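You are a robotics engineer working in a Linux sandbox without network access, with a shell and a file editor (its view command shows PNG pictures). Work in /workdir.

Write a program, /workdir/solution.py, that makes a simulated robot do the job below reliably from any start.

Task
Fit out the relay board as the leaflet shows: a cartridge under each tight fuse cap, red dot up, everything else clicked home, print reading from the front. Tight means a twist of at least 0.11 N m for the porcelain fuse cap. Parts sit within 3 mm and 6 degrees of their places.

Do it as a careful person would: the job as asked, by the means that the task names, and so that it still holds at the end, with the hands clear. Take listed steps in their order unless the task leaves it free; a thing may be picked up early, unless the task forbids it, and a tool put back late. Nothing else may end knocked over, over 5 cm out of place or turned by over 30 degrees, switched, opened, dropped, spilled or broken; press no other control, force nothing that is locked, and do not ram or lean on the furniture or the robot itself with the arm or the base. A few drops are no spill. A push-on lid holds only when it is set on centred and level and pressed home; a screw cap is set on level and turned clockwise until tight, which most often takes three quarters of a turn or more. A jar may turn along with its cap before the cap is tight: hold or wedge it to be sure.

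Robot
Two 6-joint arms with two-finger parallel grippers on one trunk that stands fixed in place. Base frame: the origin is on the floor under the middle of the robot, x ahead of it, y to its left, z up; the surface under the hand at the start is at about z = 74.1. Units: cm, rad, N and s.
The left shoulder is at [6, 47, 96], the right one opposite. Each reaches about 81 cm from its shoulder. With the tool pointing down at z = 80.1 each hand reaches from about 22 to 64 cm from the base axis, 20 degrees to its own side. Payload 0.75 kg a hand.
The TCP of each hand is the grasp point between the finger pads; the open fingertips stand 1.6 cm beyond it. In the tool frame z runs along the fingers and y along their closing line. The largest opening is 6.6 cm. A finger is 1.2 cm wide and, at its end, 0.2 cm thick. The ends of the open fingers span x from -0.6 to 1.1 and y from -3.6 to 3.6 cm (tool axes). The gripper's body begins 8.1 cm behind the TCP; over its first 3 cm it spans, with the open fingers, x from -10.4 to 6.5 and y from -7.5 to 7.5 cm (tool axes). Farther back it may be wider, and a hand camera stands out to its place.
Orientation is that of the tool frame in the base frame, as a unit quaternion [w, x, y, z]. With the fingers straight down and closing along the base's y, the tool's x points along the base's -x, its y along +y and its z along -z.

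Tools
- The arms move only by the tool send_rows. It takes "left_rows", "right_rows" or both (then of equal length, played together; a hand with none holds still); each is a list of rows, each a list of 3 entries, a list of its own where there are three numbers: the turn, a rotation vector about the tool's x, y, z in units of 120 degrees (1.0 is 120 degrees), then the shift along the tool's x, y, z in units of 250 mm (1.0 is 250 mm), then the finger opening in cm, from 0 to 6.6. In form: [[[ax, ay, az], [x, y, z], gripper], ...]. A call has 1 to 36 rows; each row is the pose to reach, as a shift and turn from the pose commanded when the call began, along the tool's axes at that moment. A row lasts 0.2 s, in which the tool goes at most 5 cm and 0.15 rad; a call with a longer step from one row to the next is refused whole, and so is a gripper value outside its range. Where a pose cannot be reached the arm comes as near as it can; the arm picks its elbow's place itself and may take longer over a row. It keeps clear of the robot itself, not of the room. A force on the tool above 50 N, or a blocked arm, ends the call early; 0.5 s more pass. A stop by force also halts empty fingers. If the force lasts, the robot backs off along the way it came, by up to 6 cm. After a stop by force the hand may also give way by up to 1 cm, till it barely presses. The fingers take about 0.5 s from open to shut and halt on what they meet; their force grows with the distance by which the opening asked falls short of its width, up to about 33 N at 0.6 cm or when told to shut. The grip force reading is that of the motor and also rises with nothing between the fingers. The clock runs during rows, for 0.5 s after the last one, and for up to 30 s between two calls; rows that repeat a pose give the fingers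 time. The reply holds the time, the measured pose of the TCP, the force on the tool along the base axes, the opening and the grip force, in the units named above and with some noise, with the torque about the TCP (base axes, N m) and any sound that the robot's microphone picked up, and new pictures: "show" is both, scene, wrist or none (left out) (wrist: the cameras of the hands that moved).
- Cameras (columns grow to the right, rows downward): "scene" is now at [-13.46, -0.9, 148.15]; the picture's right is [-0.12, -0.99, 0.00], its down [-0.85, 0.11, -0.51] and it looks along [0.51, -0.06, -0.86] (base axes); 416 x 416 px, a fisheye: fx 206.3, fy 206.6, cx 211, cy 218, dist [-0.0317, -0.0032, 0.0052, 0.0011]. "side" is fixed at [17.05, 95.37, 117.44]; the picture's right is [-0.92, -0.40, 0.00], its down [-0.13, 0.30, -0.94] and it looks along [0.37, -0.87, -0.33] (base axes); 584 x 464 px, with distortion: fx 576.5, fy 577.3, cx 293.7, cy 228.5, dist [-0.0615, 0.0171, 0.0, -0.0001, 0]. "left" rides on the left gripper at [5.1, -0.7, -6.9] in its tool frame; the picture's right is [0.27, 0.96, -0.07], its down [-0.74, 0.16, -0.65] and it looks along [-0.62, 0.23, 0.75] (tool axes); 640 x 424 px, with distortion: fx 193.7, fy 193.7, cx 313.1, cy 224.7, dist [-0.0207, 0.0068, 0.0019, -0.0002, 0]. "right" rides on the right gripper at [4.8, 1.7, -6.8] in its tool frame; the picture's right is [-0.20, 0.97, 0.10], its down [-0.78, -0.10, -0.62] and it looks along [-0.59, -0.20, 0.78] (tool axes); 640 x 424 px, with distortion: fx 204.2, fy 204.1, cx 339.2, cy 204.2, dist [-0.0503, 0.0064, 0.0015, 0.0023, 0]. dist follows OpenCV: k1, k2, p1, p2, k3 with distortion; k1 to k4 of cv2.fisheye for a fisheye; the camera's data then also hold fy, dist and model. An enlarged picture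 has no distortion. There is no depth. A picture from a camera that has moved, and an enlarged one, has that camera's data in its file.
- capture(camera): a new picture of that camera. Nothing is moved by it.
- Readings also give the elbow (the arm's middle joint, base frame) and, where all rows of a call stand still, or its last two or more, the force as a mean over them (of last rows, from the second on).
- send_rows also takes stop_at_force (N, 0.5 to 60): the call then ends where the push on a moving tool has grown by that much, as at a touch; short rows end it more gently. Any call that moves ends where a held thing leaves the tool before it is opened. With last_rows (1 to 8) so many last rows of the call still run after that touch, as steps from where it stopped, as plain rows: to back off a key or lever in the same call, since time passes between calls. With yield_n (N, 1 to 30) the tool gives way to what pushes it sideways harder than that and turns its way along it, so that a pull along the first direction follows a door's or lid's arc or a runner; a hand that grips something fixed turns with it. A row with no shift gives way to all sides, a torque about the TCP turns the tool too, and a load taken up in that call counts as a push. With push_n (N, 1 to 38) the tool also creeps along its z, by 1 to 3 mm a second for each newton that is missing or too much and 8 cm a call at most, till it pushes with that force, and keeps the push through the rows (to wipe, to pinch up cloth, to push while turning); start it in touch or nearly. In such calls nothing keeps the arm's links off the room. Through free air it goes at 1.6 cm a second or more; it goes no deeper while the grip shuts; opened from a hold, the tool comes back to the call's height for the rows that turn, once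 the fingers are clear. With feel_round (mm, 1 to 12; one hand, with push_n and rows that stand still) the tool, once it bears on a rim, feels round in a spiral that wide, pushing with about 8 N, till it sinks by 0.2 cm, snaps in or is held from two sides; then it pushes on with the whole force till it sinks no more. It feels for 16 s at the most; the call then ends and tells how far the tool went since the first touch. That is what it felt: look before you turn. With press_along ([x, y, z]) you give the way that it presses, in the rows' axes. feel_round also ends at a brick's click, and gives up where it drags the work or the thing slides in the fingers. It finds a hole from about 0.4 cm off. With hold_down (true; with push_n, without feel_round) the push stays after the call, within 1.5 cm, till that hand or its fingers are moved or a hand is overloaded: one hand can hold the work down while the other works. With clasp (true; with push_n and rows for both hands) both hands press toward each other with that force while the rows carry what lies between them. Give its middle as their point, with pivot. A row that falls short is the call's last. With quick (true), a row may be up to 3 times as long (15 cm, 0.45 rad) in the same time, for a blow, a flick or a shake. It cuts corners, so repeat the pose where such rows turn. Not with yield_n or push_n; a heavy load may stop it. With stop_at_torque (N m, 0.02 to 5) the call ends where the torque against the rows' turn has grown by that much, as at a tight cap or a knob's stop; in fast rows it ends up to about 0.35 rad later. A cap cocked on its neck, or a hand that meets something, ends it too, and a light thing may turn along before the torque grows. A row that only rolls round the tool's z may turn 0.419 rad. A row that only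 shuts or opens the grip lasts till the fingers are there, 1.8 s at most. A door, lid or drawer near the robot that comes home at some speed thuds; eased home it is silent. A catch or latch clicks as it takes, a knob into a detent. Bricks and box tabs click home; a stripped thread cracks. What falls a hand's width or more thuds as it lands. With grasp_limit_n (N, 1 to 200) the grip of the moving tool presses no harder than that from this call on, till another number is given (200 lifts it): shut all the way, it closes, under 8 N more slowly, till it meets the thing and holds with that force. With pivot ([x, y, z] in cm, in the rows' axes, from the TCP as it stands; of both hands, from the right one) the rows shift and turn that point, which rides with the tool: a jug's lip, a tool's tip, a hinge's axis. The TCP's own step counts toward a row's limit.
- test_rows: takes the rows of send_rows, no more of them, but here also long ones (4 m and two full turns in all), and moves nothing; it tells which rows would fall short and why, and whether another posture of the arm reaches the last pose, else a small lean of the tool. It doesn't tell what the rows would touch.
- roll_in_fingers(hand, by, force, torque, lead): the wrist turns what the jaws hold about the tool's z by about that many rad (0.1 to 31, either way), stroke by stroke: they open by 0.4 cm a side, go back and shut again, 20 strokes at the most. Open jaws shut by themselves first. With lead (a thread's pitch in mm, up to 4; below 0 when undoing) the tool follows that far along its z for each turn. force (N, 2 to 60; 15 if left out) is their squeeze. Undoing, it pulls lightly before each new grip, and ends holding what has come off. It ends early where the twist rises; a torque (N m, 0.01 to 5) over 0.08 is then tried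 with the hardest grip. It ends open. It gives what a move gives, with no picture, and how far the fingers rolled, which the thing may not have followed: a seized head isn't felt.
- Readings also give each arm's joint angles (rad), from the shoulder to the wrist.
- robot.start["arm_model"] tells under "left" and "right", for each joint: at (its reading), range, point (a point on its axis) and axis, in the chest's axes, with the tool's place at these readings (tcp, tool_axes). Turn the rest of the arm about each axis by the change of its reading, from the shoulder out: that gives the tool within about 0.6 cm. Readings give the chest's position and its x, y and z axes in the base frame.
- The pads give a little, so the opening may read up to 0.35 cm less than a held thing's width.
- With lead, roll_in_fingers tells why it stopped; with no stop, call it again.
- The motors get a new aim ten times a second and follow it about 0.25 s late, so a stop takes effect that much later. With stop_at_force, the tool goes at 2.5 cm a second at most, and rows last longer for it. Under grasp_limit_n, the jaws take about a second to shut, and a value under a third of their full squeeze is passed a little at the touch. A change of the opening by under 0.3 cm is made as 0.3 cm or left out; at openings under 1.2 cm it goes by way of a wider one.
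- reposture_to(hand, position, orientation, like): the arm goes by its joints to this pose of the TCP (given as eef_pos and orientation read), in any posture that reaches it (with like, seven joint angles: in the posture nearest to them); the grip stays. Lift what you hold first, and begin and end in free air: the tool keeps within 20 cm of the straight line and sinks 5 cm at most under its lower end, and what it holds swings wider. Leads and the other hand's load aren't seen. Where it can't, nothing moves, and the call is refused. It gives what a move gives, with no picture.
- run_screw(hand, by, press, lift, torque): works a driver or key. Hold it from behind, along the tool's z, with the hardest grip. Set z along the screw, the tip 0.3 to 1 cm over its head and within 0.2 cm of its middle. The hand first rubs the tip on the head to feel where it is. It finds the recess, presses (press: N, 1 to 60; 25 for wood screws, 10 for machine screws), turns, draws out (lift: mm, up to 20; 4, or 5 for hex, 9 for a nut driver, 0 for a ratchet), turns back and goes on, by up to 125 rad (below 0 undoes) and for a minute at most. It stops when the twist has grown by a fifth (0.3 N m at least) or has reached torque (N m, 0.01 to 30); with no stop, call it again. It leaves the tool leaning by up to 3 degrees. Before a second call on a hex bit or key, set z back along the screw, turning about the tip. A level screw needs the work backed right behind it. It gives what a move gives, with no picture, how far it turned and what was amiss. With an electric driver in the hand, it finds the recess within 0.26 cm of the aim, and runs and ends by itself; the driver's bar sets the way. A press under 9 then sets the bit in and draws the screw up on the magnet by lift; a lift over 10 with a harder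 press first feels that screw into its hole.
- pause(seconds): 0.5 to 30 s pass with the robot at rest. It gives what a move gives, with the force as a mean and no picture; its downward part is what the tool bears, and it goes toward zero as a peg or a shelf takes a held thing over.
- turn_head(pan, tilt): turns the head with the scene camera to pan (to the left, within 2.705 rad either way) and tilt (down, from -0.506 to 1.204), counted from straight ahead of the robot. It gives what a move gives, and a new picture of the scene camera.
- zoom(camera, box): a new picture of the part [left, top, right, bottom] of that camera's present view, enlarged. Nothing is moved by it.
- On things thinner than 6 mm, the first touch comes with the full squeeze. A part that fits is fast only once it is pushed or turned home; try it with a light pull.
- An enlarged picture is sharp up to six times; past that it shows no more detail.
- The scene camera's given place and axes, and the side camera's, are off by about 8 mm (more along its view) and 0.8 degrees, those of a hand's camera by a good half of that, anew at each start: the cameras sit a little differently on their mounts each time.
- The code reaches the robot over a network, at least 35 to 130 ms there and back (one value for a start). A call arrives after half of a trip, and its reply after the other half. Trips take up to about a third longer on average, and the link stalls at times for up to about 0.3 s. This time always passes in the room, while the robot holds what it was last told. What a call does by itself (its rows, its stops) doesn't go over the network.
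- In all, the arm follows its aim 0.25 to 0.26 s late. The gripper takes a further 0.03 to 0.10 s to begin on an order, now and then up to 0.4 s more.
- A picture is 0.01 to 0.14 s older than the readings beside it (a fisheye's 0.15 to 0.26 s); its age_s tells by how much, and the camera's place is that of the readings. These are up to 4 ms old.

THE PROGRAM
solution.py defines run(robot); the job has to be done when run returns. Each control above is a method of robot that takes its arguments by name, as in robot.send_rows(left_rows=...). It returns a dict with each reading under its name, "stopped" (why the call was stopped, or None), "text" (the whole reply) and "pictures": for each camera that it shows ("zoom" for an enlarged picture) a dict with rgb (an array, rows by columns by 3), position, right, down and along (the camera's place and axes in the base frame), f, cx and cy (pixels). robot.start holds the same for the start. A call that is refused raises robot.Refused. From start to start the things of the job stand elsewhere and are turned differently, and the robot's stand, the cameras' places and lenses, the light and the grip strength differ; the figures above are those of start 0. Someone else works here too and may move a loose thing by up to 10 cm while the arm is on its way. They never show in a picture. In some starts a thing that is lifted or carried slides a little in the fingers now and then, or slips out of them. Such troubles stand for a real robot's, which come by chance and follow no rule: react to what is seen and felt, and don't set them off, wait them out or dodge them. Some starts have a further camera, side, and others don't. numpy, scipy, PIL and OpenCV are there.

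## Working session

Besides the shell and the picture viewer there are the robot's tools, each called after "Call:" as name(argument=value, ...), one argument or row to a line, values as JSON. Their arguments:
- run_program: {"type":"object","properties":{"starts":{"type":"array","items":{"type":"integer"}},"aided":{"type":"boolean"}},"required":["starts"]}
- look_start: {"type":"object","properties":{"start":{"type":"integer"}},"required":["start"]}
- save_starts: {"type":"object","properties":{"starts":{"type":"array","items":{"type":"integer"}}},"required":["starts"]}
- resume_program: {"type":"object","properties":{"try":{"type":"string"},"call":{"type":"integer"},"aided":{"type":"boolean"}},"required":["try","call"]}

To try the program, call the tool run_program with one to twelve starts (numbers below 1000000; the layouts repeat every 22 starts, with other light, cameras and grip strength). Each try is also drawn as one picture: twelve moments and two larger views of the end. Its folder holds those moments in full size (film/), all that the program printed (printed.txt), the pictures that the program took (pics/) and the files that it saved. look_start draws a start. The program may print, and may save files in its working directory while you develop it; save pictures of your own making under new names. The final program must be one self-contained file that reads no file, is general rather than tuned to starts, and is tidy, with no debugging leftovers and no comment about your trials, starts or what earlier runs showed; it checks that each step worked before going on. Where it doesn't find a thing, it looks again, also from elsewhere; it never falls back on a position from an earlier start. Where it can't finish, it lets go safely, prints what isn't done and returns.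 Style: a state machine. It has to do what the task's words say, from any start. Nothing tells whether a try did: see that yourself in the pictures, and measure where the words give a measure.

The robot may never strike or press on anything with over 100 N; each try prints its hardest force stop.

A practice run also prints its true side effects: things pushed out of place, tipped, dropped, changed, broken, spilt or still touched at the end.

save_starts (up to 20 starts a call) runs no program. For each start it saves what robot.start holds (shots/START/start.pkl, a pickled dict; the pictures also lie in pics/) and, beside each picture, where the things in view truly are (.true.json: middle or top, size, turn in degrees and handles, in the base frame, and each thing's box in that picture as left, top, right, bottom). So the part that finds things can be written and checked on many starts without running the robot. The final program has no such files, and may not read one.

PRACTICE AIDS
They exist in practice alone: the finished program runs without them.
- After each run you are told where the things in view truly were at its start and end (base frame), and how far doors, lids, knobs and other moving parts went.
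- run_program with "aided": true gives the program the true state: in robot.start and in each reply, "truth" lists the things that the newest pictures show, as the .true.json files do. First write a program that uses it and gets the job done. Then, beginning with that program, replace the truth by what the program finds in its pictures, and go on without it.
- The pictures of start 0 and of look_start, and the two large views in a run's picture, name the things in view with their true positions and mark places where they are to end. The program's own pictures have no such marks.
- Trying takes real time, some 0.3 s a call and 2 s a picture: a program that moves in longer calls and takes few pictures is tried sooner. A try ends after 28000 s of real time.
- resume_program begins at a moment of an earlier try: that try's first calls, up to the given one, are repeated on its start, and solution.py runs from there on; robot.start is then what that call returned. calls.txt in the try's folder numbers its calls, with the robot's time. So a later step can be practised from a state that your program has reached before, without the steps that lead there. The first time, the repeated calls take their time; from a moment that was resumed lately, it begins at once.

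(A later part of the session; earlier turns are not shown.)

```bash
cd /workdir && cp -r src tmp/src_035; cat dev/build.py; python dev/build.py; python - <<'E'
import re,ast,collections
s=open('solution.py').read();t=ast.parse(s)
names=[n.name for n in ast.walk(t) if isinstance(n,(ast.FunctionDef,ast.ClassDef))]+re.findall(r'\b[A-Z][A-Z_]+\b',s)+re.findall(r'self\.(\w+)',s)
print('unused',[n for n in set(names) if len(re.findall(r'\b'+n+r'\b',s))<2])
print('calls',[n for n in ('wrap','turned') if not re.search(r'(?<!def )\b'+n+r'\(',s)])
L=s.split('\n');print(len(L),collections.Counter(len(l)//5*5 for l in L if len(l)>120))
E
python -m pyflakes solution.py 2>&1 | head; cat src/d*
```

```text
"""build.py [extra files...] [RUN:CALL] : sources (+ dev layers, + saved job state for resume_program) -> solution.py"""
import sys;sys.path.insert(0,'/workdir/dev')
from lib import *
def text(f):
    if ':' not in f: return open(f).read()
    r,n=f.split(':');st=pickle.load(open(f'/workdir/runs/{r}/states.pkl','rb'));return 'RESUME=%r\n'%((int(n),pickle.dumps((st[int(n)],st.get(-1)))),)
open('/workdir/solution.py','w').write(plain(source())+''.join('\n\n'+text(f) for f in sys.argv[1:]))
compile(open('/workdir/solution.py').read(),'solution.py','exec')
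unused ['MORPH_OPEN', 'wrap', 'verdict', 'INPAINT_TELEA', 'board_share', 'MORPH_ELLIPSE', 'CC_STAT_AREA', 'TM_CCOEFF_NORMED', 'INTER_LINEAR']
calls ['wrap']
2183 Counter({120: 12, 125: 10, 130: 3, 135: 1})
python3.13: No module named pyflakes


# --------------------------------------------------------------------------- pictures

NEAR = 1.5
FAINT = 80  # The light may reverse a contrast that is weaker than this.
OPPONENT = np.array([[1 / 3, 1 / 3, 1 / 3], [1, -1, 0], [0.5, 0.5, -1]], np.float32)


class View:
    """A picture without distortion, and the pose of the camera that took it."""

    def __init__(self, rgb, focal, centre, camera, usual_mat=MAT):
        self.rgb, self.focal, self.centre, self.camera = rgb.astype(np.float32), focal, np.array(centre), camera
        self.size, self.usual_mat = np.array(rgb.shape[1::-1]), np.array(usual_mat, np.float32)

    @classmethod
    def of(cls, picture, usual_mat=MAT):
        centre = picture["cx"] - 0.5, picture["cy"] - 0.5
        return cls(np.asarray(picture["rgb"]), picture["f"], centre, camera_pose(picture), usual_mat)

    def project(self, points):
        return points[..., :2] / np.maximum(points[..., 2:], 1e-3) * self.focal + self.centre

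    def pixels(self, points):
        return self.project(apply(inv(self.camera), points))

    def grid(self):
        return np.stack(np.meshgrid(*map(np.arange, self.size)), -1)

    def rays(self, pixels):
        flat = (np.asarray(pixels) - self.centre) / self.focal
        return np.concatenate([flat, np.ones_like(flat[..., :1])], -1)

    def onto(self, pixels, point):
        """Where the rays of these pixels reach the height of a point."""
        rays = self.rays(pixels) @ self.camera[:3, :3].T
        return self.camera[:3, 3] + rays * (point[2] - self.camera[2, 3]) / np.minimum(rays[..., 2:], -1e-3)

    def towards(self, point, density, radius):
        """The picture of a camera turned to a point: `density` pixels a cm, `radius` cm around the point."""
        along = point - self.camera[:3, 3]
        right = unit(np.cross(self.camera[:3, 1], along))
        camera = self.camera.copy()
        camera[:3, :3] = np.stack([right, np.cross(unit(along), right), unit(along)], 1)
        half, focal = int(radius * density), density * norm(along)
        grid = np.stack(np.meshgrid(*[np.arange(-half, half + 1) / focal] * 2, 1.0), -1)[:, :, 0]
        smooth = cv2.GaussianBlur(self.rgb, (0, 0), np.clip(0.4 * self.focal / focal, 0.1, 4))
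        return View(sample(smooth, self.pixels(apply(camera, grid))), focal, (half, half), camera, self.mat_colour)

    def inside(self, pixels, margin=0):
        return ((pixels >= margin) & (pixels <= self.size - 1 - margin)).all(-1)

    def reduced(self, factor):
        width, height = self.size // factor
        rgb = cv2.resize(self.rgb[:height * factor, :width * factor], (width, height), interpolation=cv2.INTER_AREA)
        return View(rgb, self.focal / factor, (self.centre + 0.5) / factor - 0.5, self.camera, self.mat_colour)

    def mat_colour(self):
        pixels = self.rgb[::4, ::4].reshape(-1, 3)
        red, green, blue = np.log(pixels.T + 12)
        greenness = (green - red) * (green > blue - 0.1) * (pixels[:, 1] > max(0.45 * self.usual_mat[1], 50))
        mat = pixels[greenness > max(0.5 * np.percentile(greenness, 88), 0.05)]
        return np.median(mat, 0) if len(mat) > 0.05 * len(pixels) else self.usual_mat

    @property
    def exposure(self):
        """How bright this picture shows things, judged by the mat."""
        return np.clip((self.mat_colour.mean() / np.mean(MAT)) ** 0.8, 0.7, 1.5)

    def off_mat(self):
        """Which pixels have another hue than the mat."""
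        hue, mat = (np.diff(np.log(rgb + 12)) for rgb in (self.rgb, self.mat_colour))
        return norm(hue - mat, axis=2) > 0.5 * norm(mat)


def from_above(views, table, density=4):
    """Joins pictures from one viewpoint into one that is square to the table."""
    camera = pose(views[0].camera[:3, 3], (np.pi, 0, 0))
    grid = np.stack(np.meshgrid(np.arange(20, 88, 1 / density), np.arange(64, -52, -1 / density), table), -1)[:, :, 0]
    rgb, least = np.full(grid.shape, best_view(views, grid.mean((0, 1))).mat_colour), np.full(grid.shape[:2], 0.5)
    for view in views:
        pixels = view.pixels(grid)
        outward = np.abs(pixels / view.size - 0.5).max(-1)
        rgb[outward < least] = sample(cv2.GaussianBlur(view.rgb, (0, 0), 1.2), pixels)[outward < least]
        least = np.minimum(least, outward)
    return View(rgb, density * (camera[2, 3] - table), (camera[:2, 3] - grid[0, 0, :2]) * [density, -density], camera)


def best_view(views, point):
    return min(views, key=lambda view: np.abs(view.pixels(point) / view.size - 0.5).max())


def camera_pose(picture):
    axes = np.stack([picture["right"], picture["down"], picture["along"]], 1)
    return pose(picture["position"], Rotation.from_matrix(axes).as_rotvec())


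def sample(image, pixels):
    return cv2.remap(image, pixels.astype(np.float32), None, cv2.INTER_LINEAR, borderMode=cv2.BORDER_REPLICATE)


def clip_near(polygon):
    """The part of a polygon that lies in front of the camera."""
    kept = []
    for a, b in zip(polygon, np.roll(polygon, -1, 0)):
        if a[2] >= NEAR:
            kept.append(a)
        if (a[2] >= NEAR) != (b[2] >= NEAR):
            kept.append(a + (b - a) * (NEAR - a[2]) / (b[2] - a[2]))
    return np.array(kept)


class Drawing:
    """What a view should show of some shapes: colour, nearness (1 / depth) and the owner of each pixel."""

    def __init__(self, view, things):
        width, height = view.size
        self.nearness = np.zeros((height, width), np.float32)
        faces = np.zeros((height, width), np.int32)
        palette, owners = [view.mat_colour[None]], [-1]
        across = ((np.arange(width) - view.centre[0]) / view.focal).astype(np.float32)
        down = ((np.arange(height) - view.centre[1]) / view.focal).astype(np.float32)[:, None]
        for owner, (shape, place) in enumerate(things):
            place = inv(view.camera) @ place
            points = apply(place, shape.points)
            normals = shape.normals @ place[:3, :3].T
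            offsets = (normals * points[shape.anchors]).sum(1)
            pixels = view.project(points)
            low = np.minimum.reduceat(np.c_[pixels, points[:, 2]][shape.corners], shape.starts)
            high = np.maximum.reduceat(np.c_[pixels, points[:, 2]][shape.corners], shape.starts)
            shown = ((offsets < -1e-3) & (high[:, 2] > NEAR) & (high[:, :2] > 0).all(1)
                     & (low[:, :2] < view.size - 1).all(1))
            boxes = np.c_[np.clip(low[:, :2], 0, view.size), np.clip(high[:, :2] + 2, 0, view.size)].astype(int)
            for index in np.flatnonzero(shown):
                face = shape.faces[index]
                outline = pixels[face] if low[index, 2] >= NEAR else view.project(clip_near(points[face]))
                x0, y0, x1, y1 = boxes[index].tolist()
                cover = np.zeros((y1 - y0, x1 - x0), np.uint8)
                cv2.fillConvexPoly(cover, ((outline - (x0, y0)) * 16).astype(np.int32), 1, shift=4)
                a, b, c = (normals[index] / offsets[index]).tolist()
                nearness = np.minimum(a * across[x0:x1] + (b * down[y0:y1] + c), 1 / max(float(low[index, 2]), NEAR))
                front = (nearness > self.nearness[y0:y1, x0:x1]) & cover.view(bool)
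                np.copyto(self.nearness[y0:y1, x0:x1], nearness, where=front)
                faces[y0:y1, x0:x1][front] = len(owners) + index
            light = 0.58 + 0.42 * np.clip(normals @ view.camera[2, :3], -0.4, 1)
            palette.append(np.minimum(shape.colours * light[:, None] * view.exposure, 255))
            owners += [owner] * len(shape.faces)
        self.rgb = np.concatenate(palette).astype(np.float32)[faces]
        self.owner = np.array(owners)[faces]


# --------------------------------------------------------------------------- fitting shapes to pictures

class Clues:
    """Points of a shape, a direction in the picture for each, and where along it the picture may show them."""

    def __init__(self, view, points, normals, found):
        self.view, self.points, self.normals, self.found = view, points, normals, found

    def misses(self, place):
        """Pixels from each point to its nearest candidate."""
        gaps = self.found - (self.view.pixels(apply(place, self.points)) * self.normals).sum(1)[:, None]
        return gaps[np.arange(len(gaps)), np.abs(gaps).argmin(1)]

    def slopes(self, place):
        """How the points move along their directions with a small change of the pose."""
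        place = inv(self.view.camera) @ place
        seen = apply(place, self.points)
        pull = np.c_[self.normals, -(self.normals * seen[:, :2]).sum(1) / seen[:, 2]] * (self.view.focal / seen[:, 2:])
        pull = pull @ place[:3, :3]
        return np.c_[pull, np.cross(self.points, pull)]


class Outline:
    """Points on the visible edges of a shape, with the change of colour expected across each."""

    def __init__(self, view, shape, place, others=(), step=5.0):
        drawing = Drawing(view, [(shape, place), *others])
        place = inv(view.camera) @ place
        points = apply(place, shape.points)
        facing = ((shape.normals @ place[:3, :3].T) * points[shape.anchors]).sum(1) < 0
        left, right = facing[shape.sides].T
        edges = np.flatnonzero((left != right) | (left & shape.marked))
        ends = points[shape.edges[edges]]
        length = norm(ends[:, 1] - ends[:, 0], axis=1) * view.focal / np.maximum(ends[:, :, 2].mean(1), 5.0)
        length = np.minimum(length, norm(np.diff(view.project(ends), axis=1)[:, 0], axis=1))
        total = np.r_[0, np.cumsum(length)]
        marks = np.arange(step / 2, total[-1], step)
        which = np.searchsorted(total, marks, side="right") - 1
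        share = ((marks - total[which]) / length[which])[:, None]
        start, along = ends[which, 0], ends[which, 1] - ends[which, 0]
        spots = start + share * along
        pixels = view.project(spots)
        normals = unit(view.project(spots + 1e-3 * along) - pixels)[:, ::-1] * [1, -1]
        keep = np.flatnonzero(view.inside(pixels, 5) & (spots[:, 2] > NEAR))

        def beside(image, distance):
            column, row = np.rint(pixels[keep] + distance * normals[keep]).astype(int).T
            return image[row, column]

        nearness = 1 / spots[keep, 2] * (1 + 1.5 / view.focal)
        unhidden = np.minimum.reduce([beside(drawing.nearness, d) for d in (-1.2, 0, 1.2)]) <= nearness
        foreign = cv2.dilate(np.where(drawing.owner > 0, drawing.nearness, 0), np.ones((7, 7)))
        contrast = (beside(drawing.rgb, 1.8) - beside(drawing.rgb, -1.8)) @ OPPONENT.T
        usable = unhidden & (beside(foreign, 0) < nearness) & (norm(contrast, axis=1) > 18)
        keep = keep[usable]
        self.view, self.contrast = view, contrast[usable]
        self.points, self.normals = apply(inv(place), spots[keep]), normals[keep]
        self.edge, self.share = edges[which[keep]], share[keep]

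    def search(self, place, reach):
        """The three likeliest edges of the picture within `reach` pixels of each point."""
        if not len(self.points):
            return Clues(self.view, self.points, self.normals, np.zeros((0, 3)))
        pixels = self.view.pixels(apply(place, self.points))
        steps = np.arange(-reach - 2, reach + 3)
        lines = pixels[:, None] + steps[:, None] * self.normals[:, None]
        sideways = self.normals[:, None, ::-1] * [1, -1]
        profile = sum(sample(self.view.rgb, lines + k * sideways) for k in (-1.2, 0, 1.2)) @ OPPONENT.T / 3
        change = profile[:, 2:] - profile[:, :-2]
        strength = norm(change, axis=2)
        likeness = (unit(change) * unit(self.contrast)[:, None]).sum(2)[:, 1:-1]
        likeness = np.where(norm(self.contrast, axis=1)[:, None] < FAINT, np.maximum(likeness, -0.6 * likeness), likeness)
        before, here, after = strength[:, :-2], strength[:, 1:-1], strength[:, 2:]
        least = np.maximum(7, 0.12 * norm(self.contrast, axis=1))[:, None]
        merit = here * likeness * ((here >= before) & (here > after) & (here > least) & (likeness > 0.3))
        offset = steps[2:-2] + 0.5 * (after - before) / np.maximum(2 * here - before - after, 1e-3)
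        best = np.argsort(-merit, axis=1)[:, :3]
        merit, offset = np.take_along_axis(merit, best, 1), np.take_along_axis(offset, best, 1)
        offset[merit <= 0.4 * merit[:, :1]] = 1e4
        return Clues(self.view, self.points, self.normals, offset + (pixels * self.normals).sum(1)[:, None])


def adjust(clues, place, guess, doubt, widths):
    """Robust least squares for a pose, held to `guess` by the covariance `doubt`."""
    belief = inv(doubt)
    for width in widths:
        misses = np.concatenate([c.misses(place) for c in clues])
        slopes = np.concatenate([c.slopes(place) for c in clues])
        weights = np.maximum(1 - (misses / (2.5 * width)) ** 2, 0) ** 2 / (2 * width) ** 2
        weighted = slopes.T * weights
        step = np.linalg.solve(weighted @ slopes + belief, weighted @ misses - belief @ to_vector(inv(guess) @ place))
        place = place @ from_vector(step)
    return place


def match_patches(view, shape, place, guess, doubt, others, half, reach):
    """Brings a large shape near its pose by finding patches of its drawing in the picture."""
    drawing = Drawing(view, [(shape, place), *others])
    drawn, real = (cv2.GaussianBlur(image @ OPPONENT.T, (0, 0), 0.8) for image in (drawing.rgb, view.rgb))
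    real = cv2.copyMakeBorder(real, *[reach] * 4, cv2.BORDER_REPLICATE)
    points, found = [], []
    for x, y in itertools.product(*(range(half, side - half, half) for side in view.size)):
        window = np.s_[y - half:y + half + 1, x - half:x + half + 1]
        if drawing.owner[y, x] or (drawing.owner[window] > 0).mean() > 0.25 or norm(drawn[window].std((0, 1))) < 18:
            continue
        area = real[y - half:y + half + 2 * reach + 1, x - half:x + half + 2 * reach + 1]
        _, score, _, at = cv2.minMaxLoc(cv2.matchTemplate(area, drawn[window], cv2.TM_CCOEFF_NORMED))
        if score > 0.5:
            points.append(view.rays((x, y)) / drawing.nearness[y, x])
            found.append((x + at[0] - reach, y + at[1] - reach))
    if len(points) < 6:
        return place
    clues = Clues(view, np.repeat(apply(inv(place) @ view.camera, points), 2, 0), np.tile(np.eye(2), (len(points), 1)),
                  np.reshape(found, (-1, 1)))
    return adjust([clues], place, guess, doubt, np.geomspace(reach, 1.0, 12))


def tint(colour):
    return colour[..., 1:] / (colour[..., :1] + 20)


def likeness_map(view, shape, place, ignore, backdrop):
    """How well the shape's drawing matches the picture when it is moved off the middle to each pixel."""
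    extent = np.abs(view.pixels(apply(place, shape.points)) - view.centre).max(0)
    half = np.minimum(extent.astype(int) + 3, view.size // 2 - 1)
    size = 2 * half + 1
    fine = View(np.zeros((2 * size[1], 2 * size[0], 3)), 2 * view.focal, 2 * half + 0.5, view.camera, view.mat_colour)
    drawing = Drawing(fine, [(shape, place), *backdrop])
    drawn = cv2.GaussianBlur(cv2.resize(drawing.rgb, size, interpolation=cv2.INTER_AREA), (0, 0), 0.6) @ OPPONENT.T
    body = cv2.resize((drawing.owner == 0).astype(np.float32), size, interpolation=cv2.INTER_AREA)
    weight = cv2.dilate(body, np.ones((5, 5)))
    weight /= max(weight.sum(), 1)
    colour, valid = (drawn * weight[..., None]).sum((0, 1)), 1 - ignore.astype(np.float32)
    drawn, real = (np.moveaxis(image - colour, 2, 0) for image in (drawn, view.rgb @ OPPONENT.T))
    room = [fft.next_fast_len(side, True) for side in valid.shape]
    drawn, real = (fft.rfft2(np.array([mask, (image ** 2).sum(0) * mask, *image * mask], np.float32), room)
                   for image, mask in ((drawn, weight), (real, valid)))
    sums = fft.irfft2([*real * drawn[0].conj(), *real[0] * drawn[1:].conj(), (real[2:] * drawn[2:].conj()).sum(0)], room)
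    sums = np.roll(sums, half[::-1], (1, 2))[:, :view.size[1], :view.size[0]]
    seen, real_sum, drawn_sum = np.maximum(sums[0], 1e-3), sums[2:5], sums[6:9]
    real_spread, drawn_spread, shared = (total - (one * other).sum(0) / seen for total, one, other in (
        (sums[1], real_sum, real_sum), (sums[5], drawn_sum, drawn_sum), (sums[9], real_sum, drawn_sum)))
    product = np.maximum(real_spread, 0.3 * drawn_spread) * drawn_spread
    off_colour = np.maximum(norm(tint(colour + np.moveaxis(real_sum / seen, 0, 2)) - tint(colour), axis=2) - 0.3, 0)
    return (shared / np.sqrt(np.maximum(product, 1.0)) - 1.5 * off_colour) * np.minimum(seen / 0.6, 1)


def close_up(view, point, density, radius, others):
    """A view turned to a point, and which of its pixels are outside the picture or show something in front."""
    near = view.towards(point, density, radius)
    hidden = ~view.inside(view.pixels(apply(near.camera, near.rays(near.grid()))))
    return near, hidden | (Drawing(near, others).nearness > density / near.focal) if len(others) else hidden


def locate(view, shape, place, reach, yaws, others=(), density=8.0, most=1):
    """Searches `reach` cm around a pose, at its height: (score, pose) of the best matches."""
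    middle = apply(place, shape.middle)
    near, ignore = close_up(view, middle, density, reach + shape.radius + 0.5, others)
    places = [shape.turned(place, z=yaw) for yaw in yaws]
    maps = np.array([likeness_map(near, shape, turned, ignore, others if reach < 0.5 else ()) for turned in places])
    moves = near.onto(near.grid(), middle) - middle
    scores = np.where(norm(moves, axis=2) <= reach, maps.max(0), -9)
    matches = []
    for _ in range(most):
        at = np.unravel_index(scores.argmax(), scores.shape)
        matches.append((float(scores[at]), shift(*moves[at]) @ places[maps[:, at[0], at[1]].argmax()]))
        scores[norm(moves - moves[at], axis=2) < 2.0] = -9
    return matches


def fit_edges(views, shape, place, guess, doubt, others=(), reaches=(10, 4)):
    """Fits a shape's edges to pictures from one viewpoint: its pose and the share of its edges that show."""
    for reach in reaches:
        outlines = [Outline(view, shape, place, others) for view in views]
        for near in (reach, max(reach // 2, 2)):
            clues = [outline.search(place, near) for outline in outlines]
            place = adjust(clues, place, guess, doubt, np.geomspace(near / 2, max(near / 6, 0.5), 5))
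    misses = np.concatenate([c.misses(place) for c in clues])
    return place, (np.abs(misses) < 1.0).sum() / max(len(misses), 30)


def slide_to_ends(view, shape, place, others):
    """A bar's long edges do not tell where its ends are: shifts it to where its plain top begins and ends."""
    step, half, tolerance = 0.04, shape.high[0], 0.3
    lengths = np.arange(-half - 4, half + 4, step)
    grid = np.stack(np.meshgrid(lengths, np.linspace(-0.7, 0.7, 9) * shape.high[1], shape.high[2]), -1)[:, :, 0]
    seen = apply(inv(view.camera) @ place, grid)
    pixels = view.project(seen)
    along = unit(np.gradient(pixels, axis=1))
    shown = view.inside(pixels, 3) & (seen[..., 2] > NEAR)
    shown &= sample(cv2.dilate(Drawing(view, others).nearness, np.ones((7, 7))), pixels) * (seen[..., 2] - 1) < 1
    smooth = cv2.GaussianBlur(view.rgb, (0, 0), 0.8)
    change = norm(sample(smooth, pixels + along) - sample(smooth, pixels - along), axis=2) * shown
    strength = np.log(np.maximum(np.median(change, 0) / 9, 1))
    strength *= (strength >= np.roll(strength, 1)) & (strength > np.roll(strength, -1))

    def merit(middle):
        ends = [(strength * (1 - ((lengths - end) / tolerance) ** 2)).max() for end in (middle - half, middle + half)]
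        return sum(ends) - 2 * strength[np.abs(lengths - middle) < half - tolerance].sum() - 0.1 * abs(middle)

    return place @ shift(max(np.arange(-3.6, 3.61, step), key=merit))
```

```bash
cd /workdir; python dev/build.py; awk 'length>120{print FNR": "$0}' solution.py; sed -n '/^# -* .*\(models\|looks\|things\|parts\)/,/^# -* pictures/p' solution.py | head -5; python - <<'E'
import sys;sys.path.insert(0,'dev')
from lib import *
print(plain(open('src/c_models.py').read()))
E
```

```text
584:         likeness = np.where(norm(self.contrast, axis=1)[:, None] < FAINT, np.maximum(likeness, -0.6 * likeness), likeness)
650:     sums = fft.irfft2([*real * drawn[0].conj(), *real[0] * drawn[1:].conj(), (real[2:] * drawn[2:].conj()).sum(0)], room)
896:         self.send([np.select([step > 0.05 * DEG, step < -0.05 * DEG], [np.maximum(aim, up), np.minimum(aim, down)], aim)])
1034:         Kind("fuse cartridge", cartridge_shape, FUSE_SEATS[::-1], 1.9, 0.8, 1.3, [Hold(0, 2.1, 0, 4.2)], 24, "friction"),
1093:     matches = [match(locate(view, shape, place, reach, sector, others, 0.6 * density)[0][1], (4, 2)) for sector in sectors]
1105:             if len(places) < count and all(norm((place - other) / (0.7, 0.7, 0.7, shape.radius / 2)) > 1 for other in places):
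1133:               + locate(view, shape, place, 0.3, [0], others, density)[0][0] for view, near, density in zip(views, nears, densities)]
1288:         """Searches the cells around some poses for parts of one kind, following so many leads: the matches, the best first."""
1297:                 matches += locate(view, shape, spot, CELL_RADIUS, kind.yaws(spot, step), others, density, 2 + leads // 5)
1328:             bare = cv2.inpaint(view.rgb.astype(np.uint8), covered(view, self.things()).view(np.uint8), 3, cv2.INPAINT_TELEA)
1378:         place = match_patches(central.reduced(2), self.board_shape, self.board, self.board, doubt, self.things(), 14, 24)
1447:     return [Grasp(arm, turn(z=hold.yaw * DEG) @ hand_pose((hold.along * scale, 0, hold.height * scale), 0, tilt) @ pose(-PAD),
1448:                   hold.width * scale, hold.cost + tilt_cost * ((tilt - 10) / (35 if tilt > 10 else 20)) ** 2 + max(hold.width - 4.5, 0))
1489:     strains = [strain(grasp.arm, place @ spin @ grasp.pose, grasp.width + 2 * FINGER_ROOM, obstacles) for spin in kind.spins]
1519:                 yield grasp.cost + strain(arm, tool, width + slack + 2 * FINGER_ROOM, obstacles), grasp, pads @ inv(straight)
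1523:     """The best of some ranked grasps that stay off the table with the part at rest on it, two from a direction at most."""
1536:     cost, grasp, spin, more, end = min(rated, key=lambda option: option[0] + option[3], default=(np.inf, None, None, 0, spot))
1555:             spots += itertools.islice((spot for spot in places if obstacles.clearance(apply(shift(z=1.5) @ spot, hull)) > 1.2), 12)
1569:     picks = {(pick[1].arm, pick[1].pose[:3, :3].tobytes()): pick for pick in picks[::-1] if np.isfinite(pick[0])}.values()
1596:         touch = Grasp(arm, inv(part.place) @ start, 2.5 if part.kind.is_slender else 1.3, 10 + 2 * rank ** 2 + (tilt / 20) ** 2)
1617:         sequels = [(min([np.inf] + [rate(grasp, kind, spot, obstacles)[0] for spot in stands[::5]]), None) for grasp in grasps]
1619:             moves += detours(part, suited(picks, kind, rest), suited(ranked(grasps, sequels), kind, rest), rest, obstacles)
1635:             picks = best_picks(other, grasps_of(other.kind.holds, range(-40, 61, 10), arms, bench.scale), obstacles)[:20]
1636:             spots = [spot for spot in free_spots(other.kind, [np.eye(4)], obstacles) if norm(spot[:3, 3] - part.middle) > 14]
2022:         spots = [(*rate(grasp, kind, shift(z=0.5) @ spot, obstacles), spot) for spot in free_spots(kind, kind.rests(), obstacles)]
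2023:         cost, spin, spot = min([*spots, (25, np.eye(4), self.origin)], key=lambda option: option[0] + 20 * lean_of(option[2]))


# --------------------------------------------------------------------------- the kit, at its nominal size
# Every thing has x to the right, y away from the reader and z up.

MAT = (105, 175, 150)
WHITE, PORCELAIN, PLATE, CREAM = (240, 240, 235), (235, 235, 222), (200, 205, 202), (222, 215, 170)
BLACK, SLATE, GREY, STEEL = (58, 60, 60), (88, 92, 98), (165, 175, 188), (200, 205, 205)
BLUE, NAVY, RED, BRASS = (62, 92, 190), (55, 100, 165), (200, 65, 75), (200, 170, 50)
ORANGE, RUST, COPPER, GREEN, SMOKE = (235, 140, 55), (215, 115, 75), (190, 95, 45), (55, 140, 80), (90, 105, 60)

PLATE_HEIGHT = 1.2
PLATE_SIZE = (32.0, 25.0)
FUSE_SEATS = [(-13.0 + 6.0 * i, 8.0) for i in range(3)]
RELAY_SEATS = [(-13.0 + 5.4 * i, -0.5) for i in range(4)]
TIMER_SEATS = [(12.5, 8.0), (12.5, -0.5)]
CONTACTOR_SEAT = (5.5, 8.0)
TERMINAL_SEATS = [(-8.0, -10.6), (7.0, -10.6)]
THREAD_LENGTH, THREAD_TURNS = 1.3, 3.6
DUCT_Y, DUCT_LENGTH = -6.6, 15.0
COVER_SEATS = [(side * DUCT_LENGTH / 2, DUCT_Y) for side in (-1, 1)]


def add_screws(shape, at, pitch, y, z, radius, colour=STEEL):
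    for i, side in itertools.product(range(4), (-1, 1)):
        shape.loft([disc(radius, z, 8)], colour, (at[0] + (i - 1.5) * pitch, at[1] + side * y))


def add_collar(shape, at, width, depth, low, high, rim, wall, floor, colour):
    """A socket's rectangular collar with its lead-in."""
    inner = width - 2 * wall, depth - 2 * wall
    shape.loft([rect(width, depth, low), rect(width, depth, high), rect(width - 2 * rim, depth - 2 * rim, high),
                rect(*inner, high - 0.4), rect(*inner, low + 0.05)], [colour] * 4 + [floor], at)


def board_shape():
    shape = Shape()
    shape.box(*PLATE_SIZE, -1.05, -0.19, PLATE)
    shape.solid((*np.multiply(PLATE_SIZE, -0.5), -4), (*np.multiply(PLATE_SIZE, 0.5), -0.1))
    for x, y in FUSE_SEATS:
        neck, bore, top = 1.911, 1.389, 3.62
        shape.box(4.17, 6.0, 0, 0.78, (215, 215, 200), (x, y))
        shape.loft([disc(neck, 0.6), disc(neck, top - 0.12), disc(neck - 0.12, top), disc(bore, 3.445),
                    disc(bore, 2.255), disc(bore - 0.2, 1.0)],
                   [WHITE, WHITE, WHITE, BRASS, PLATE, (130, 130, 120)], (x, y))
        for side in (-1, 1):
            shape.box(1.313, 0.786, 0.83, 1.397, BRASS, (x, y + side * 2.401))
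    shape.box(4.408, 6.871, 0, 3.1, BLACK, CONTACTOR_SEAT)
    shape.box(4.516, 7.012, 3.136, 4.998, PORCELAIN, CONTACTOR_SEAT, 0.15)
    add_screws(shape, CONTACTOR_SEAT, 1.065, 2.795, 5.036, 0.372, (170, 170, 165))
    shape.box(4.4, 4.0, 4.9, 6.2, PORCELAIN, CONTACTOR_SEAT, 0.15)
    shape.loft([rect(2.378, 2.6, 6.198), rect(2.388, 2.597, 6.687), rect(2.057, 2.23, 6.872)],
               (75, 78, 80), CONTACTOR_SEAT)
    for (x, y), colour in zip(RELAY_SEATS, (NAVY, RUST, RUST, NAVY)):
        deck = 1.573
        shape.box(2.809, 5.627, 0, deck, BLACK, (x, y))
        add_screws(shape, (x, y), 0.716, 2.475, 1.571, 0.159, (170, 170, 170))
        add_collar(shape, (x, y), 2.904, 3.509, deck, 2.505, 0.16, 0.367, BLACK, colour)
    for x, y in TIMER_SEATS:
        deck, strip, ring, bore, top = 0.763, 1.512, 1.897, 1.41, 2.091
        shape.box(4.167, 5.295, 0, deck, BLACK, (x, y))
        for side in (-1, 1):
            shape.box(4.162, 0.632, deck, strip, BLACK, (x, y + side * 2.325))
        add_screws(shape, (x, y), 0.996, 2.418, 1.525, 0.242, (170, 170, 170))
        shape.loft([disc(ring, deck), disc(ring, top), disc(bore, top), disc(bore - 0.15, deck + 0.02)],
                   [BLACK, (78, 80, 80), BLACK, (40, 40, 40)], (x, y))
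    for i in (-1, 0, 1):
        width, depth = 0.578, 2.6
        shape.loft([rect(width, depth, 0), rect(width, depth, 3.033), rect(0.211, depth, 3.396)], GREY,
                   (i * DUCT_LENGTH, DUCT_Y))
    shape.solid((-DUCT_LENGTH - 0.3, DUCT_Y - 1.25, 0), (DUCT_LENGTH + 0.3, DUCT_Y + 1.25, 3.0))
    shape.box(2 * DUCT_LENGTH, 2.1, 0, 0.3, (70, 70, 80), (0, DUCT_Y))
    for side in (-1, 1):
        y, wall, sill = DUCT_Y + side * 1.1, 0.27, 0.85
        shape.box(2 * DUCT_LENGTH, wall, 0, sill, GREY, (0, y))
        for x in np.arange(0.5 - DUCT_LENGTH, DUCT_LENGTH):
            shape.box(0.7, wall, sill, 2.76, GREY, (x, y))
    for seat, width, colour in zip(TERMINAL_SEATS, (4.534, 3.502), (GREEN, ORANGE)):
        add_collar(shape, seat, width, 1.994, 0, 1.385, 0.15, 0.349, np.multiply(colour, 0.7), colour)
    return shape


def cartridge_shape():
    shape = Shape()
    radius, top = 1.053, 5.008
    shape.loft([disc(radius, z) for z in (-0.041, 0.787, 2.215, 2.809, 4.302, top - 0.1)]
               + [disc(radius - 0.092, top), disc(0.366, top)],
               [(190, 235, 205), (285, 285, 270), (225, 70, 85), (285, 285, 270), (190, 235, 205), STEEL, WHITE, RED])
    return shape


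def cap_shape():
    shape = Shape()
    thread, body, skirt, top = 1.335, 1.68, 1.54, 4.134
    porcelain = [(thread, skirt), (body, skirt), (body, 3.25), (1.61, 3.45), (1.59, 3.72), (1.52, 3.93),
                 (1.38, 4.07), (1.18, top)]
    sleeve = [(1.15, 3.4), (1.15, skirt), (1.15, 0.066), (thread, 0.066)]
    shape.loft([disc(*ring) for ring in [*sleeve, *porcelain, (0.654, top), (0.471, top)]],
               [(120, 115, 105), (150, 120, 40), BRASS, BRASS] + [WHITE] * len(porcelain) + [BRASS, (85, 70, 60)])
    return shape


def relay_shape(colour):
    shape = Shape()
    width, depth, base, lid, top = 2.091, 2.69, 1.074, 3.565, 4.096
    shape.box(2.076, 2.674, 0.671, base, BLACK)
    shape.box(width, depth, lid, top, colour, bevel=0.06)
    shape.box(width, depth, lid, base, SMOKE)  # The case is clear: turned inside out, it shows what is in it.
    shape.loft([disc(0.54, z, 12) for z in (1.34, 3.05)], COPPER, (0, 0.4))
    for i in range(4):
        shape.box(0.17, 0.05, base, 3.15, (215, 180, 90), ((i - 1.5) * 0.41, -0.78))
    for side in (-1, 1):
        shape.box(1.4, 0.24, 0, 0.67, STEEL, (0, side * 0.72))
    shape.loft([rect(1.211, 0.25, top + 0.01)], WHITE, (0, -0.987))
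    return shape


def timer_shape():
    shape = Shape()
    depth, base, top, dial = 4.958, 1.902, 6.108, 1.14
    shape.box(3.963, 4.963, 1.213, base, BLACK)
    shape.box(3.961, depth, base, top, [CREAM, CREAM, PORCELAIN], bevel=0.08)
    shape.loft([disc(dial, top), disc(dial, 6.688)], SLATE, (0, 0.2))
    shape.loft([disc(0.186, top + 0.01, 8)], RED, (-1.436, 2.054))
    shape.loft([rect(3.05, 1.62, 0.01)], WHITE, front := pose((0, -depth / 2, 4.09), (np.pi / 2, 0, 0)))
    shape.lettering(2.5, 0.33, front @ shift(0, 0.27, 0.02))
    shape.lettering(1.66, 0.33, front @ shift(0, -0.28, 0.02))
    shape.lettering(2.18, 0.5, shift(0, -1.99, top + 0.01))
    return shape


def contact_block_shape():
    shape = Shape()
    deck, top = 2.432, 3.608
    recess, skirt, waist, foot = (2.6, 2.7), (4.2, 4.3), 0.8, 0.02
    shape.loft([rect(*recess, 0.75), rect(*recess, foot), rect(*skirt, foot), rect(*skirt, waist)], SLATE)
    shape.box(4.369, 4.498, waist, deck, SLATE, bevel=0.08)
    shape.box(4.382, 1.926, deck, top, SLATE, bevel=0.08)
    add_screws(shape, (0, 0), 1.09, 1.81, deck + -0.014, 0.235)
    shape.loft([rect(4.004, 0.906, top + 0.01)], WHITE, (0, -0.431))
    shape.loft([rect(0.781, 0.487, top + 0.061)], (100, 135, 220), (0, 0.573))
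    return shape


def terminal_shape(poles, colour):
    shape = Shape()
    length, waist, top = poles * 1.005, 1.066, 3.001
    shape.box(length - 0.189, 1.304, 0.095, waist, colour)
    shape.box(length + 0.023, 1.775, waist, top, colour, bevel=0.06)
    shape.loft([rect(length - 0.255, 0.614, top + 0.01)], WHITE, (0, -0.508))
    for i in range(poles):
        x = (i - (poles - 1) / 2) * 1.015
        shape.loft([rect(0.557, 0.558, top + 0.01)], BLACK, (x, 0.34))
        shape.loft([disc(0.317, 0, 8)], STEEL, pose((x, -0.994, 2.107), (np.pi / 2, 0, 0)))
    return shape


def cover_shape():
    shape = Shape()
    length, width, top, wall = 14.166, 3.085, 1.131, 0.18
    shape.box(length, width, top - wall, top, GREY)
    for side in (-1, 1):
        shape.box(length, wall, -0.016, top - wall, GREY, (0, side * (width - wall) / 2))
    shape.solid((-length / 2, -width / 2, 0), (length / 2, width / 2, top))
    return shape


def block(width, depth, height):
    shape = Shape()
    shape.box(width, depth, 0, height, BLACK)
    return shape.finish()


TRUNK = block(39, 140, 83.3), np.eye(4)
PAD = np.array([0.25, 0, 0.7])
# Sections of a finger in the tool's axes, the gripper being shut: z, least and greatest x, least and greatest y.
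FINGER = [(-8.1, -2.0, 1.9, 0.9, 2.7), (-5.9, -2.5, 2.3, 0.78, 2.7), (-4.9, -2.5, 2.7, 0.65, 2.6),
          (-3.64, -2.036, 1.862, 0.515, 2.51), (1.6, -0.168, 0.833, 0.0, 0.169)]


def fingers_shape(opening):
    shape = Shape()
    for side in (-1, 1):
        shape.loft([rect(front - back, outer - inner, z) + [(back + front) / 2, side * (opening + inner + outer) / 2, 0]
                    for z, back, front, inner, outer in FINGER], (50, 52, 50))
    return shape.finish()
```

```bash
cd /workdir && cat > tmp/e4.py <<'E'
import sys;sys.path.insert(0,'dev')
from ed import *
import re
ed('a','import collections\n','''"""Fits out the relay board, part by part in the leaflet's order.

The board and the parts are found by matching drawings of their shapes to the cameras' pictures. The board also serves
to calibrate both arms. `Job` is the state machine:

    wake > find_board > calibrate > survey > choose > inspect > take > carry > align > insert > fasten
         > press or screw > release > verify > choose ... > finish > report

A part that cannot go straight to its seat is dragged nearer, stood up, or set down to be taken anew. One that is lost
is searched for.
"""
import collections
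''')
ed('a','''def wrap(angle):
    return (angle + np.pi) % (2 * np.pi) - np.pi


''','')
ed('c','deck + _(-0.014)','deck - _(0.014)')
ed('d','''        likeness = np.where(norm(self.contrast, axis=1)[:, None] < FAINT, np.maximum(likeness, -0.6 * likeness), likeness)
''','''        expected = norm(self.contrast, axis=1)[:, None]
        likeness = np.where(expected < FAINT, np.maximum(likeness, -0.6 * likeness), likeness)
''')
ed('d','np.maximum(7, 0.12 * norm(self.contrast, axis=1))[:, None]','np.maximum(7, 0.12 * expected)')
ed('d','''    sums = fft.irfft2([*real * drawn[0].conj(), *real[0] * drawn[1:].conj(), (real[2:] * drawn[2:].conj()).sum(0)], room)
''','''    drawn = drawn.conj()
    sums = fft.irfft2([*real * drawn[0], *real[0] * drawn[1:], (real[2:] * drawn[2:]).sum(0)], room)
''')
ed('e','''        self.send([np.select([step > 0.05 * DEG, step < -0.05 * DEG], [np.maximum(aim, up), np.minimum(aim, down)], aim)])
''','''        rising, falling = step > 0.05 * DEG, step < -0.05 * DEG
        self.send([np.select([rising, falling], [np.maximum(aim, up), np.minimum(aim, down)], aim)])
''')
ed('f','''1.9, 0.8, 1.3, [Hold(0, 2.1, 0, 4.2)], 24, "friction"),''','''1.9, 0.8, 1.3,
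             [Hold(0, 2.1, 0, 4.2)], 24, "friction"),''')
ed('f','''    matches = [match(locate(view, shape, place, reach, sector, others, 0.6 * density)[0][1], (4, 2)) for sector in sectors]
    return max(match(place, (8, 4, 2)), *matches, key=first)''','''    guesses = [locate(view, shape, place, reach, sector, others, 0.6 * density)[0][1] for sector in sectors]
    return max(match(place, (8, 4, 2)), *(match(guess, (4, 2)) for guess in guesses), key=first)''')
ed('f','''        places = []
        for _, place in sorted(matches, key=first, reverse=True):
            if len(places) < count and all(norm((place - other) / (0.7, 0.7, 0.7, shape.radius / 2)) > 1 for other in places):''',
'''        places, apart = [], (0.7, 0.7, 0.7, shape.radius / 2)
        for _, place in sorted(matches, key=first, reverse=True):
            if len(places) < count and all(norm((place - other) / apart) > 1 for other in places):''')
ed('f','''density)[0][0] for view, near, density in zip''','''density)[0][0]
              for view, near, density in zip''')
ed('f','''"""Searches the cells around some poses for parts of one kind, following so many leads: the matches, the best first."""''',
'''"""Searches the cells around some poses for one kind, following so many leads: the matches, the best first."""''')
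ed('f','''            bare = cv2.inpaint(view.rgb.astype(np.uint8), covered(view, self.things()).view(np.uint8), 3, cv2.INPAINT_TELEA)
''','''            parts = covered(view, self.things()).view(np.uint8)
            bare = cv2.inpaint(view.rgb.astype(np.uint8), parts, 3, cv2.INPAINT_TELEA)
''')
edfun('f','anchor','''
    def anchor(self, views):
        """Corrects the given pose of pictures from one viewpoint by where they show the board."""
        central, shape = best_view(views, self.board[:3, 3]), self.board_shape
        doubt = spread(1.5, 1.2, inv(self.board) @ central.camera)
        place = match_patches(central.reduced(2), shape, self.board, self.board, doubt, self.things(), 14, 24)
        place = match_patches(central, shape, place, self.board, doubt, self.things(), 14, 8)
        place, _ = fit_edges(views, shape, place, self.board, doubt, self.things(), (4, 2))
        for view in views:
            view.camera = self.board @ inv(place) @ view.camera
''')
edfun('g','grasps_of','''
def grasps_of(holds, tilts, arms, scale, tilt_cost=1):
    """All grasps at some holds. Those from which the camera sees the part's side cost least."""
    grasps = []
    for arm, hold, tilt in itertools.product(arms, holds, tilts):
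        pads = turn(z=hold.yaw * DEG) @ hand_pose((hold.along * scale, 0, hold.height * scale), 0, tilt)
        cost = hold.cost + tilt_cost * ((tilt - 10) / (35 if tilt > 10 else 20)) ** 2 + max(hold.width - 4.5, 0)
        grasps.append(Grasp(arm, pads @ pose(-PAD), hold.width * scale, cost))
    return grasps
''')
ed('g','''    strains = [strain(grasp.arm, place @ spin @ grasp.pose, grasp.width + 2 * FINGER_ROOM, obstacles) for spin in kind.spins]''',
'''    strains = [strain(grasp.arm, place @ spin @ grasp.pose, grasp.opening, obstacles) for spin in kind.spins]''')
ed('g','''till they have turned it straight
''','''till they have turned it straight

    @property
    def opening(self):
        return self.width + 2 * FINGER_ROOM
''')
ed('g','strain(arm, tool, width + slack + 2 * FINGER_ROOM, obstacles)','strain(arm, tool, grasp.opening + slack, obstacles)')
ed('g','finger_points(round(grasp.width + 2 * FINGER_ROOM, 1))','finger_points(round(grasp.opening, 1))')
ed('g','''grasp.pose, grasp.width + 2 * FINGER_ROOM, obstacles)
               for yaw in yaws] * 2''','''grasp.pose, grasp.opening, obstacles) for yaw in yaws] * 2''')
ed('g','''that stay off the table with the part at rest on it, two from a direction at most."""''','''that clear the table with the part at rest on it, two from each direction."""''')
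ed('g','''    cost, grasp, spin, more, end = min(rated, key=lambda option: option[0] + option[3], default=(np.inf, None, None, 0, spot))''',
'''    impossible = np.inf, None, None, 0, np.eye(4)
    cost, grasp, spin, more, end = min(rated, key=lambda option: option[0] + option[3], default=impossible)''')
ed('g','''            spots += itertools.islice((spot for spot in places if obstacles.clearance(apply(shift(z=1.5) @ spot, hull)) > 1.2), 12)''',
'''            free = (spot for spot in places if obstacles.clearance(apply(shift(z=1.5) @ spot, hull)) > 1.2)
            spots += itertools.islice(free, 12)''')
ed('g','''    picks = {(pick[1].arm, pick[1].pose[:3, :3].tobytes()): pick for pick in picks[::-1] if np.isfinite(pick[0])}.values()''',
'''    picks = {grasp.direction: (cost, grasp, spin) for cost, grasp, spin in picks[::-1] if np.isfinite(cost)}.values()''')
ed('g','directions[grasp.arm, grasp.pose[:3, :3].tobytes()]','directions[grasp.direction]')
ed('g','''        return self.width + 2 * FINGER_ROOM
''','''        return self.width + 2 * FINGER_ROOM

    @property
    def direction(self):
        return self.arm, self.pose[:3, :3].tobytes()
''')
ed('g','''        touch = Grasp(arm, inv(part.place) @ start, 2.5 if part.kind.is_slender else 1.3, 10 + 2 * rank ** 2 + (tilt / 20) ** 2)''',
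'''        touch = Grasp(arm, inv(part.place) @ start, opening, 10 + 2 * rank ** 2 + (tilt / 20) ** 2)''')
ed('g','''    bearing, moves = np.arctan2(-inward[1], -inward[0]) / DEG, []''','''    bearing, opening, moves = np.arctan2(-inward[1], -inward[0]) / DEG, 2.5 if part.kind.is_slender else 1.3, []''')
ed('g','''        sequels = [(min([np.inf] + [rate(grasp, kind, spot, obstacles)[0] for spot in stands[::5]]), None) for grasp in grasps]
''','''        costs = [min([np.inf] + [rate(grasp, kind, spot, obstacles)[0] for spot in stands[::5]]) for grasp in grasps]
        sequels = ranked(grasps, [(cost, None) for cost in costs])
''')
ed('g','suited(ranked(grasps, sequels), kind, rest)','suited(sequels, kind, rest)')
ed('g','''            obstacles = bench.obstacles(other)
            picks = best_picks(other, grasps_of(other.kind.holds, range(-40, 61, 10), arms, bench.scale), obstacles)[:20]
            spots = [spot for spot in free_spots(other.kind, [np.eye(4)], obstacles) if norm(spot[:3, 3] - part.middle) > 14]
            yield cheapest(move_to(spot, other, picks, obstacles) for spot in spots)''','''            obstacles = bench.obstacles(other)
            picks = best_picks(other, grasps_of(other.kind.holds, range(-40, 61, 10), arms, bench.scale), obstacles)
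            spots = free_spots(other.kind, [np.eye(4)], obstacles)
            yield cheapest(move_to(spot, other, picks[:20], obstacles)
                           for spot in spots if norm(spot[:3, 3] - part.middle) > 14)''')
ed('h','''        spots = [(*rate(grasp, kind, shift(z=0.5) @ spot, obstacles), spot) for spot in free_spots(kind, kind.rests(), obstacles)]
        cost, spin, spot = min([*spots, (25, np.eye(4), self.origin)], key=lambda option: option[0] + 20 * lean_of(option[2]))
''','''        options = [(*rate(grasp, kind, shift(z=0.5) @ spot, obstacles), spot)
                   for spot in free_spots(kind, kind.rests(), obstacles)] + [(25, np.eye(4), self.origin)]
        cost, spin, spot = min(options, key=lambda option: option[0] + 20 * lean_of(option[2]))
''')
for l in ('        self.fits = kept[1], slid[1]\n','        self.board_share = share\n','        self.twists = np.round(idle, 2), np.round(twists, 2), turned / DEG, top\n','        self.verdict = error * np.repeat([10, 57], 3), share, self.is_fast\n'): ed('h',l,'')
ed('h','except (Setback, self.robot.Refused) as trouble:','except (Setback, self.robot.Refused, ValueError, cv2.error) as trouble:')
ed('dev/build.py',"write(plain(source())+","write(probe(plain(source()))+")
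ed('dev/build.py',"def text(f):",'''def probe(s):
    for new,at in [('self.fits = kept[1], slid[1]','part.place, share = slid if'),('self.board_share = share','return place @ inv(bench.board) if share'),('self.twists = np.round(idle, 2), np.round(twists, 2), turned / DEG, top','self.is_fast = max(twists)'),('self.verdict = error * np.repeat([10, 57], 3), share, self.is_fast','if self.is_fast and share > 0.35')] if 'dev/dbg.py' in sys.argv else ():
        assert s.count(at)==1,at;s=s.replace(at,new+'\\n        '+at)
    return s
def text(f):''')
E
python tmp/e4.py && python dev/build.py && awk 'length>120{print FNR": "$0}' solution.py; wc -l solution.py; python tmp/p6.py; timeout 500 python tmp/d8.py
```

```text
1309:                 matches += locate(view, shape, spot, CELL_RADIUS, kind.yaws(spot, step), others, density, 2 + leads // 5)
2206 solution.py
63,34:t7 60,-32:t7 31,38:t7 29,22:t7 34,40:t7 38,-22:t7 41,-18:t7 32,45:t7 28,18:t7 63,47:t7 60,48:t7 30,48:t7
58,44:t13 49,37:t13 37,-12:t13 64,44:t18 48,-18:t15 32,22:t13 27,7:s9t14 31,-2:s9t13 54,-28:t13 56,43:t13 27,-29:t13 28,14:t14
0:cart t90  sL6 fL3 | 1:cap t179  sL6 sL1 fL7 | 2:term t90  sL10 sL4 fR1 | 3:cove t76 [53.5 -2.   2.5] tR24 tL8 tL8 tL8 tL8 tL8 tL8 | 4:bloc t90  sR2 sR6 fR3 | 5:time t89  sR1 sR4 fR1 | 6:rela t89  sL10 sL1 fL1 | 7:cart t90  sL7 sL2 fL2 | 8:cove t6  fL0 | 14:cart t90  sL6 fL1 | 16:time t90  sR1 fR4 | 17:rela t45  sL1 fL0 | 20:cap t87  sL5 sL0 fL5 | 21:term t89  sL8 sL3 fL1 | 22:time t88  sR3 sR0 fR1 | 23:rela t90  sL2 fL2 | 25:bloc t178  sL6 sR2 fR4 | 33:rela t90  sL2 fL1 | 34:time t90  sL1 fR4 | 39:cart t90  sL7 sR2 fL3 | 40:cap t88  sL4 sR1 fL8 | 41:time t90  sR2 sL3 fR0 | 43:rela t86  sL8 sR1 fL1 | 45:term t179  sL9 sR8 sL2 fL1 | 46:cart t88  sL2 fL2 | 47:rela t39  sL10 fL1 | 48:cove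 t174  tL13 tR7 sR3 fL1 | 49:time t91  sR4 sR1 sL4 fR1 | 50:cap t179 [64.9  4.3  2. ] NONE | 52:rela t90  sL1 fL0 | 56:time t89  sR4 sR1 fR1 | 57:cap t87  sL4 sL0 fL8 | 59:cove t27  sR2 fL1 | 60:term t90  sL7 sL2 fL1 | 62:cap t88  sL6 sL0 fL5 | 63:bloc t90  sR5 sR5 fL2 | 64:rela t91  sL5 sL1 fL0 | 65:cart t90  sL4 fL2 | 66:time t51  sR6 sR1 fR0 | 67:rela t136  sL6 sL1 fL0 | 68:cap t89 [68.6  4.3  1.7] NONE | 69:cove t30  dL23 fL1 | 70:bloc t179  sR5 sL1 sL5 fR2 | 71:cart t89  sL8 sL2 fL2 | 72:cap t82  sL4 sL1 fL5 | 74:bloc t139  sL5 sR9 sR5 sR5 fL2 | 76:time t91  sR5 sR1 fR3 | 77:term t80  sL10 sL3 fL1
```

```bash
cd /workdir && python - <<'E'
import sys;sys.path.insert(0,'dev')
from ed import *
ed('f','''            view = best_view(views, spot[:3, 3])
            if view.inside''','''            view, yaws = best_view(views, spot[:3, 3]), kind.yaws(spot, step)
            if view.inside''')
ed('f','CELL_RADIUS, kind.yaws(spot, step), others','CELL_RADIUS, yaws, others')
E
python dev/build.py && rm -rf tmp/src_036 && cp -r src tmp/src_036 && cp solution.py tmp/final_036.py && grep -nE "open\(|pickle|log\.txt|_\(" solution.py | grep -v __init__
```

```text
(no output)
```

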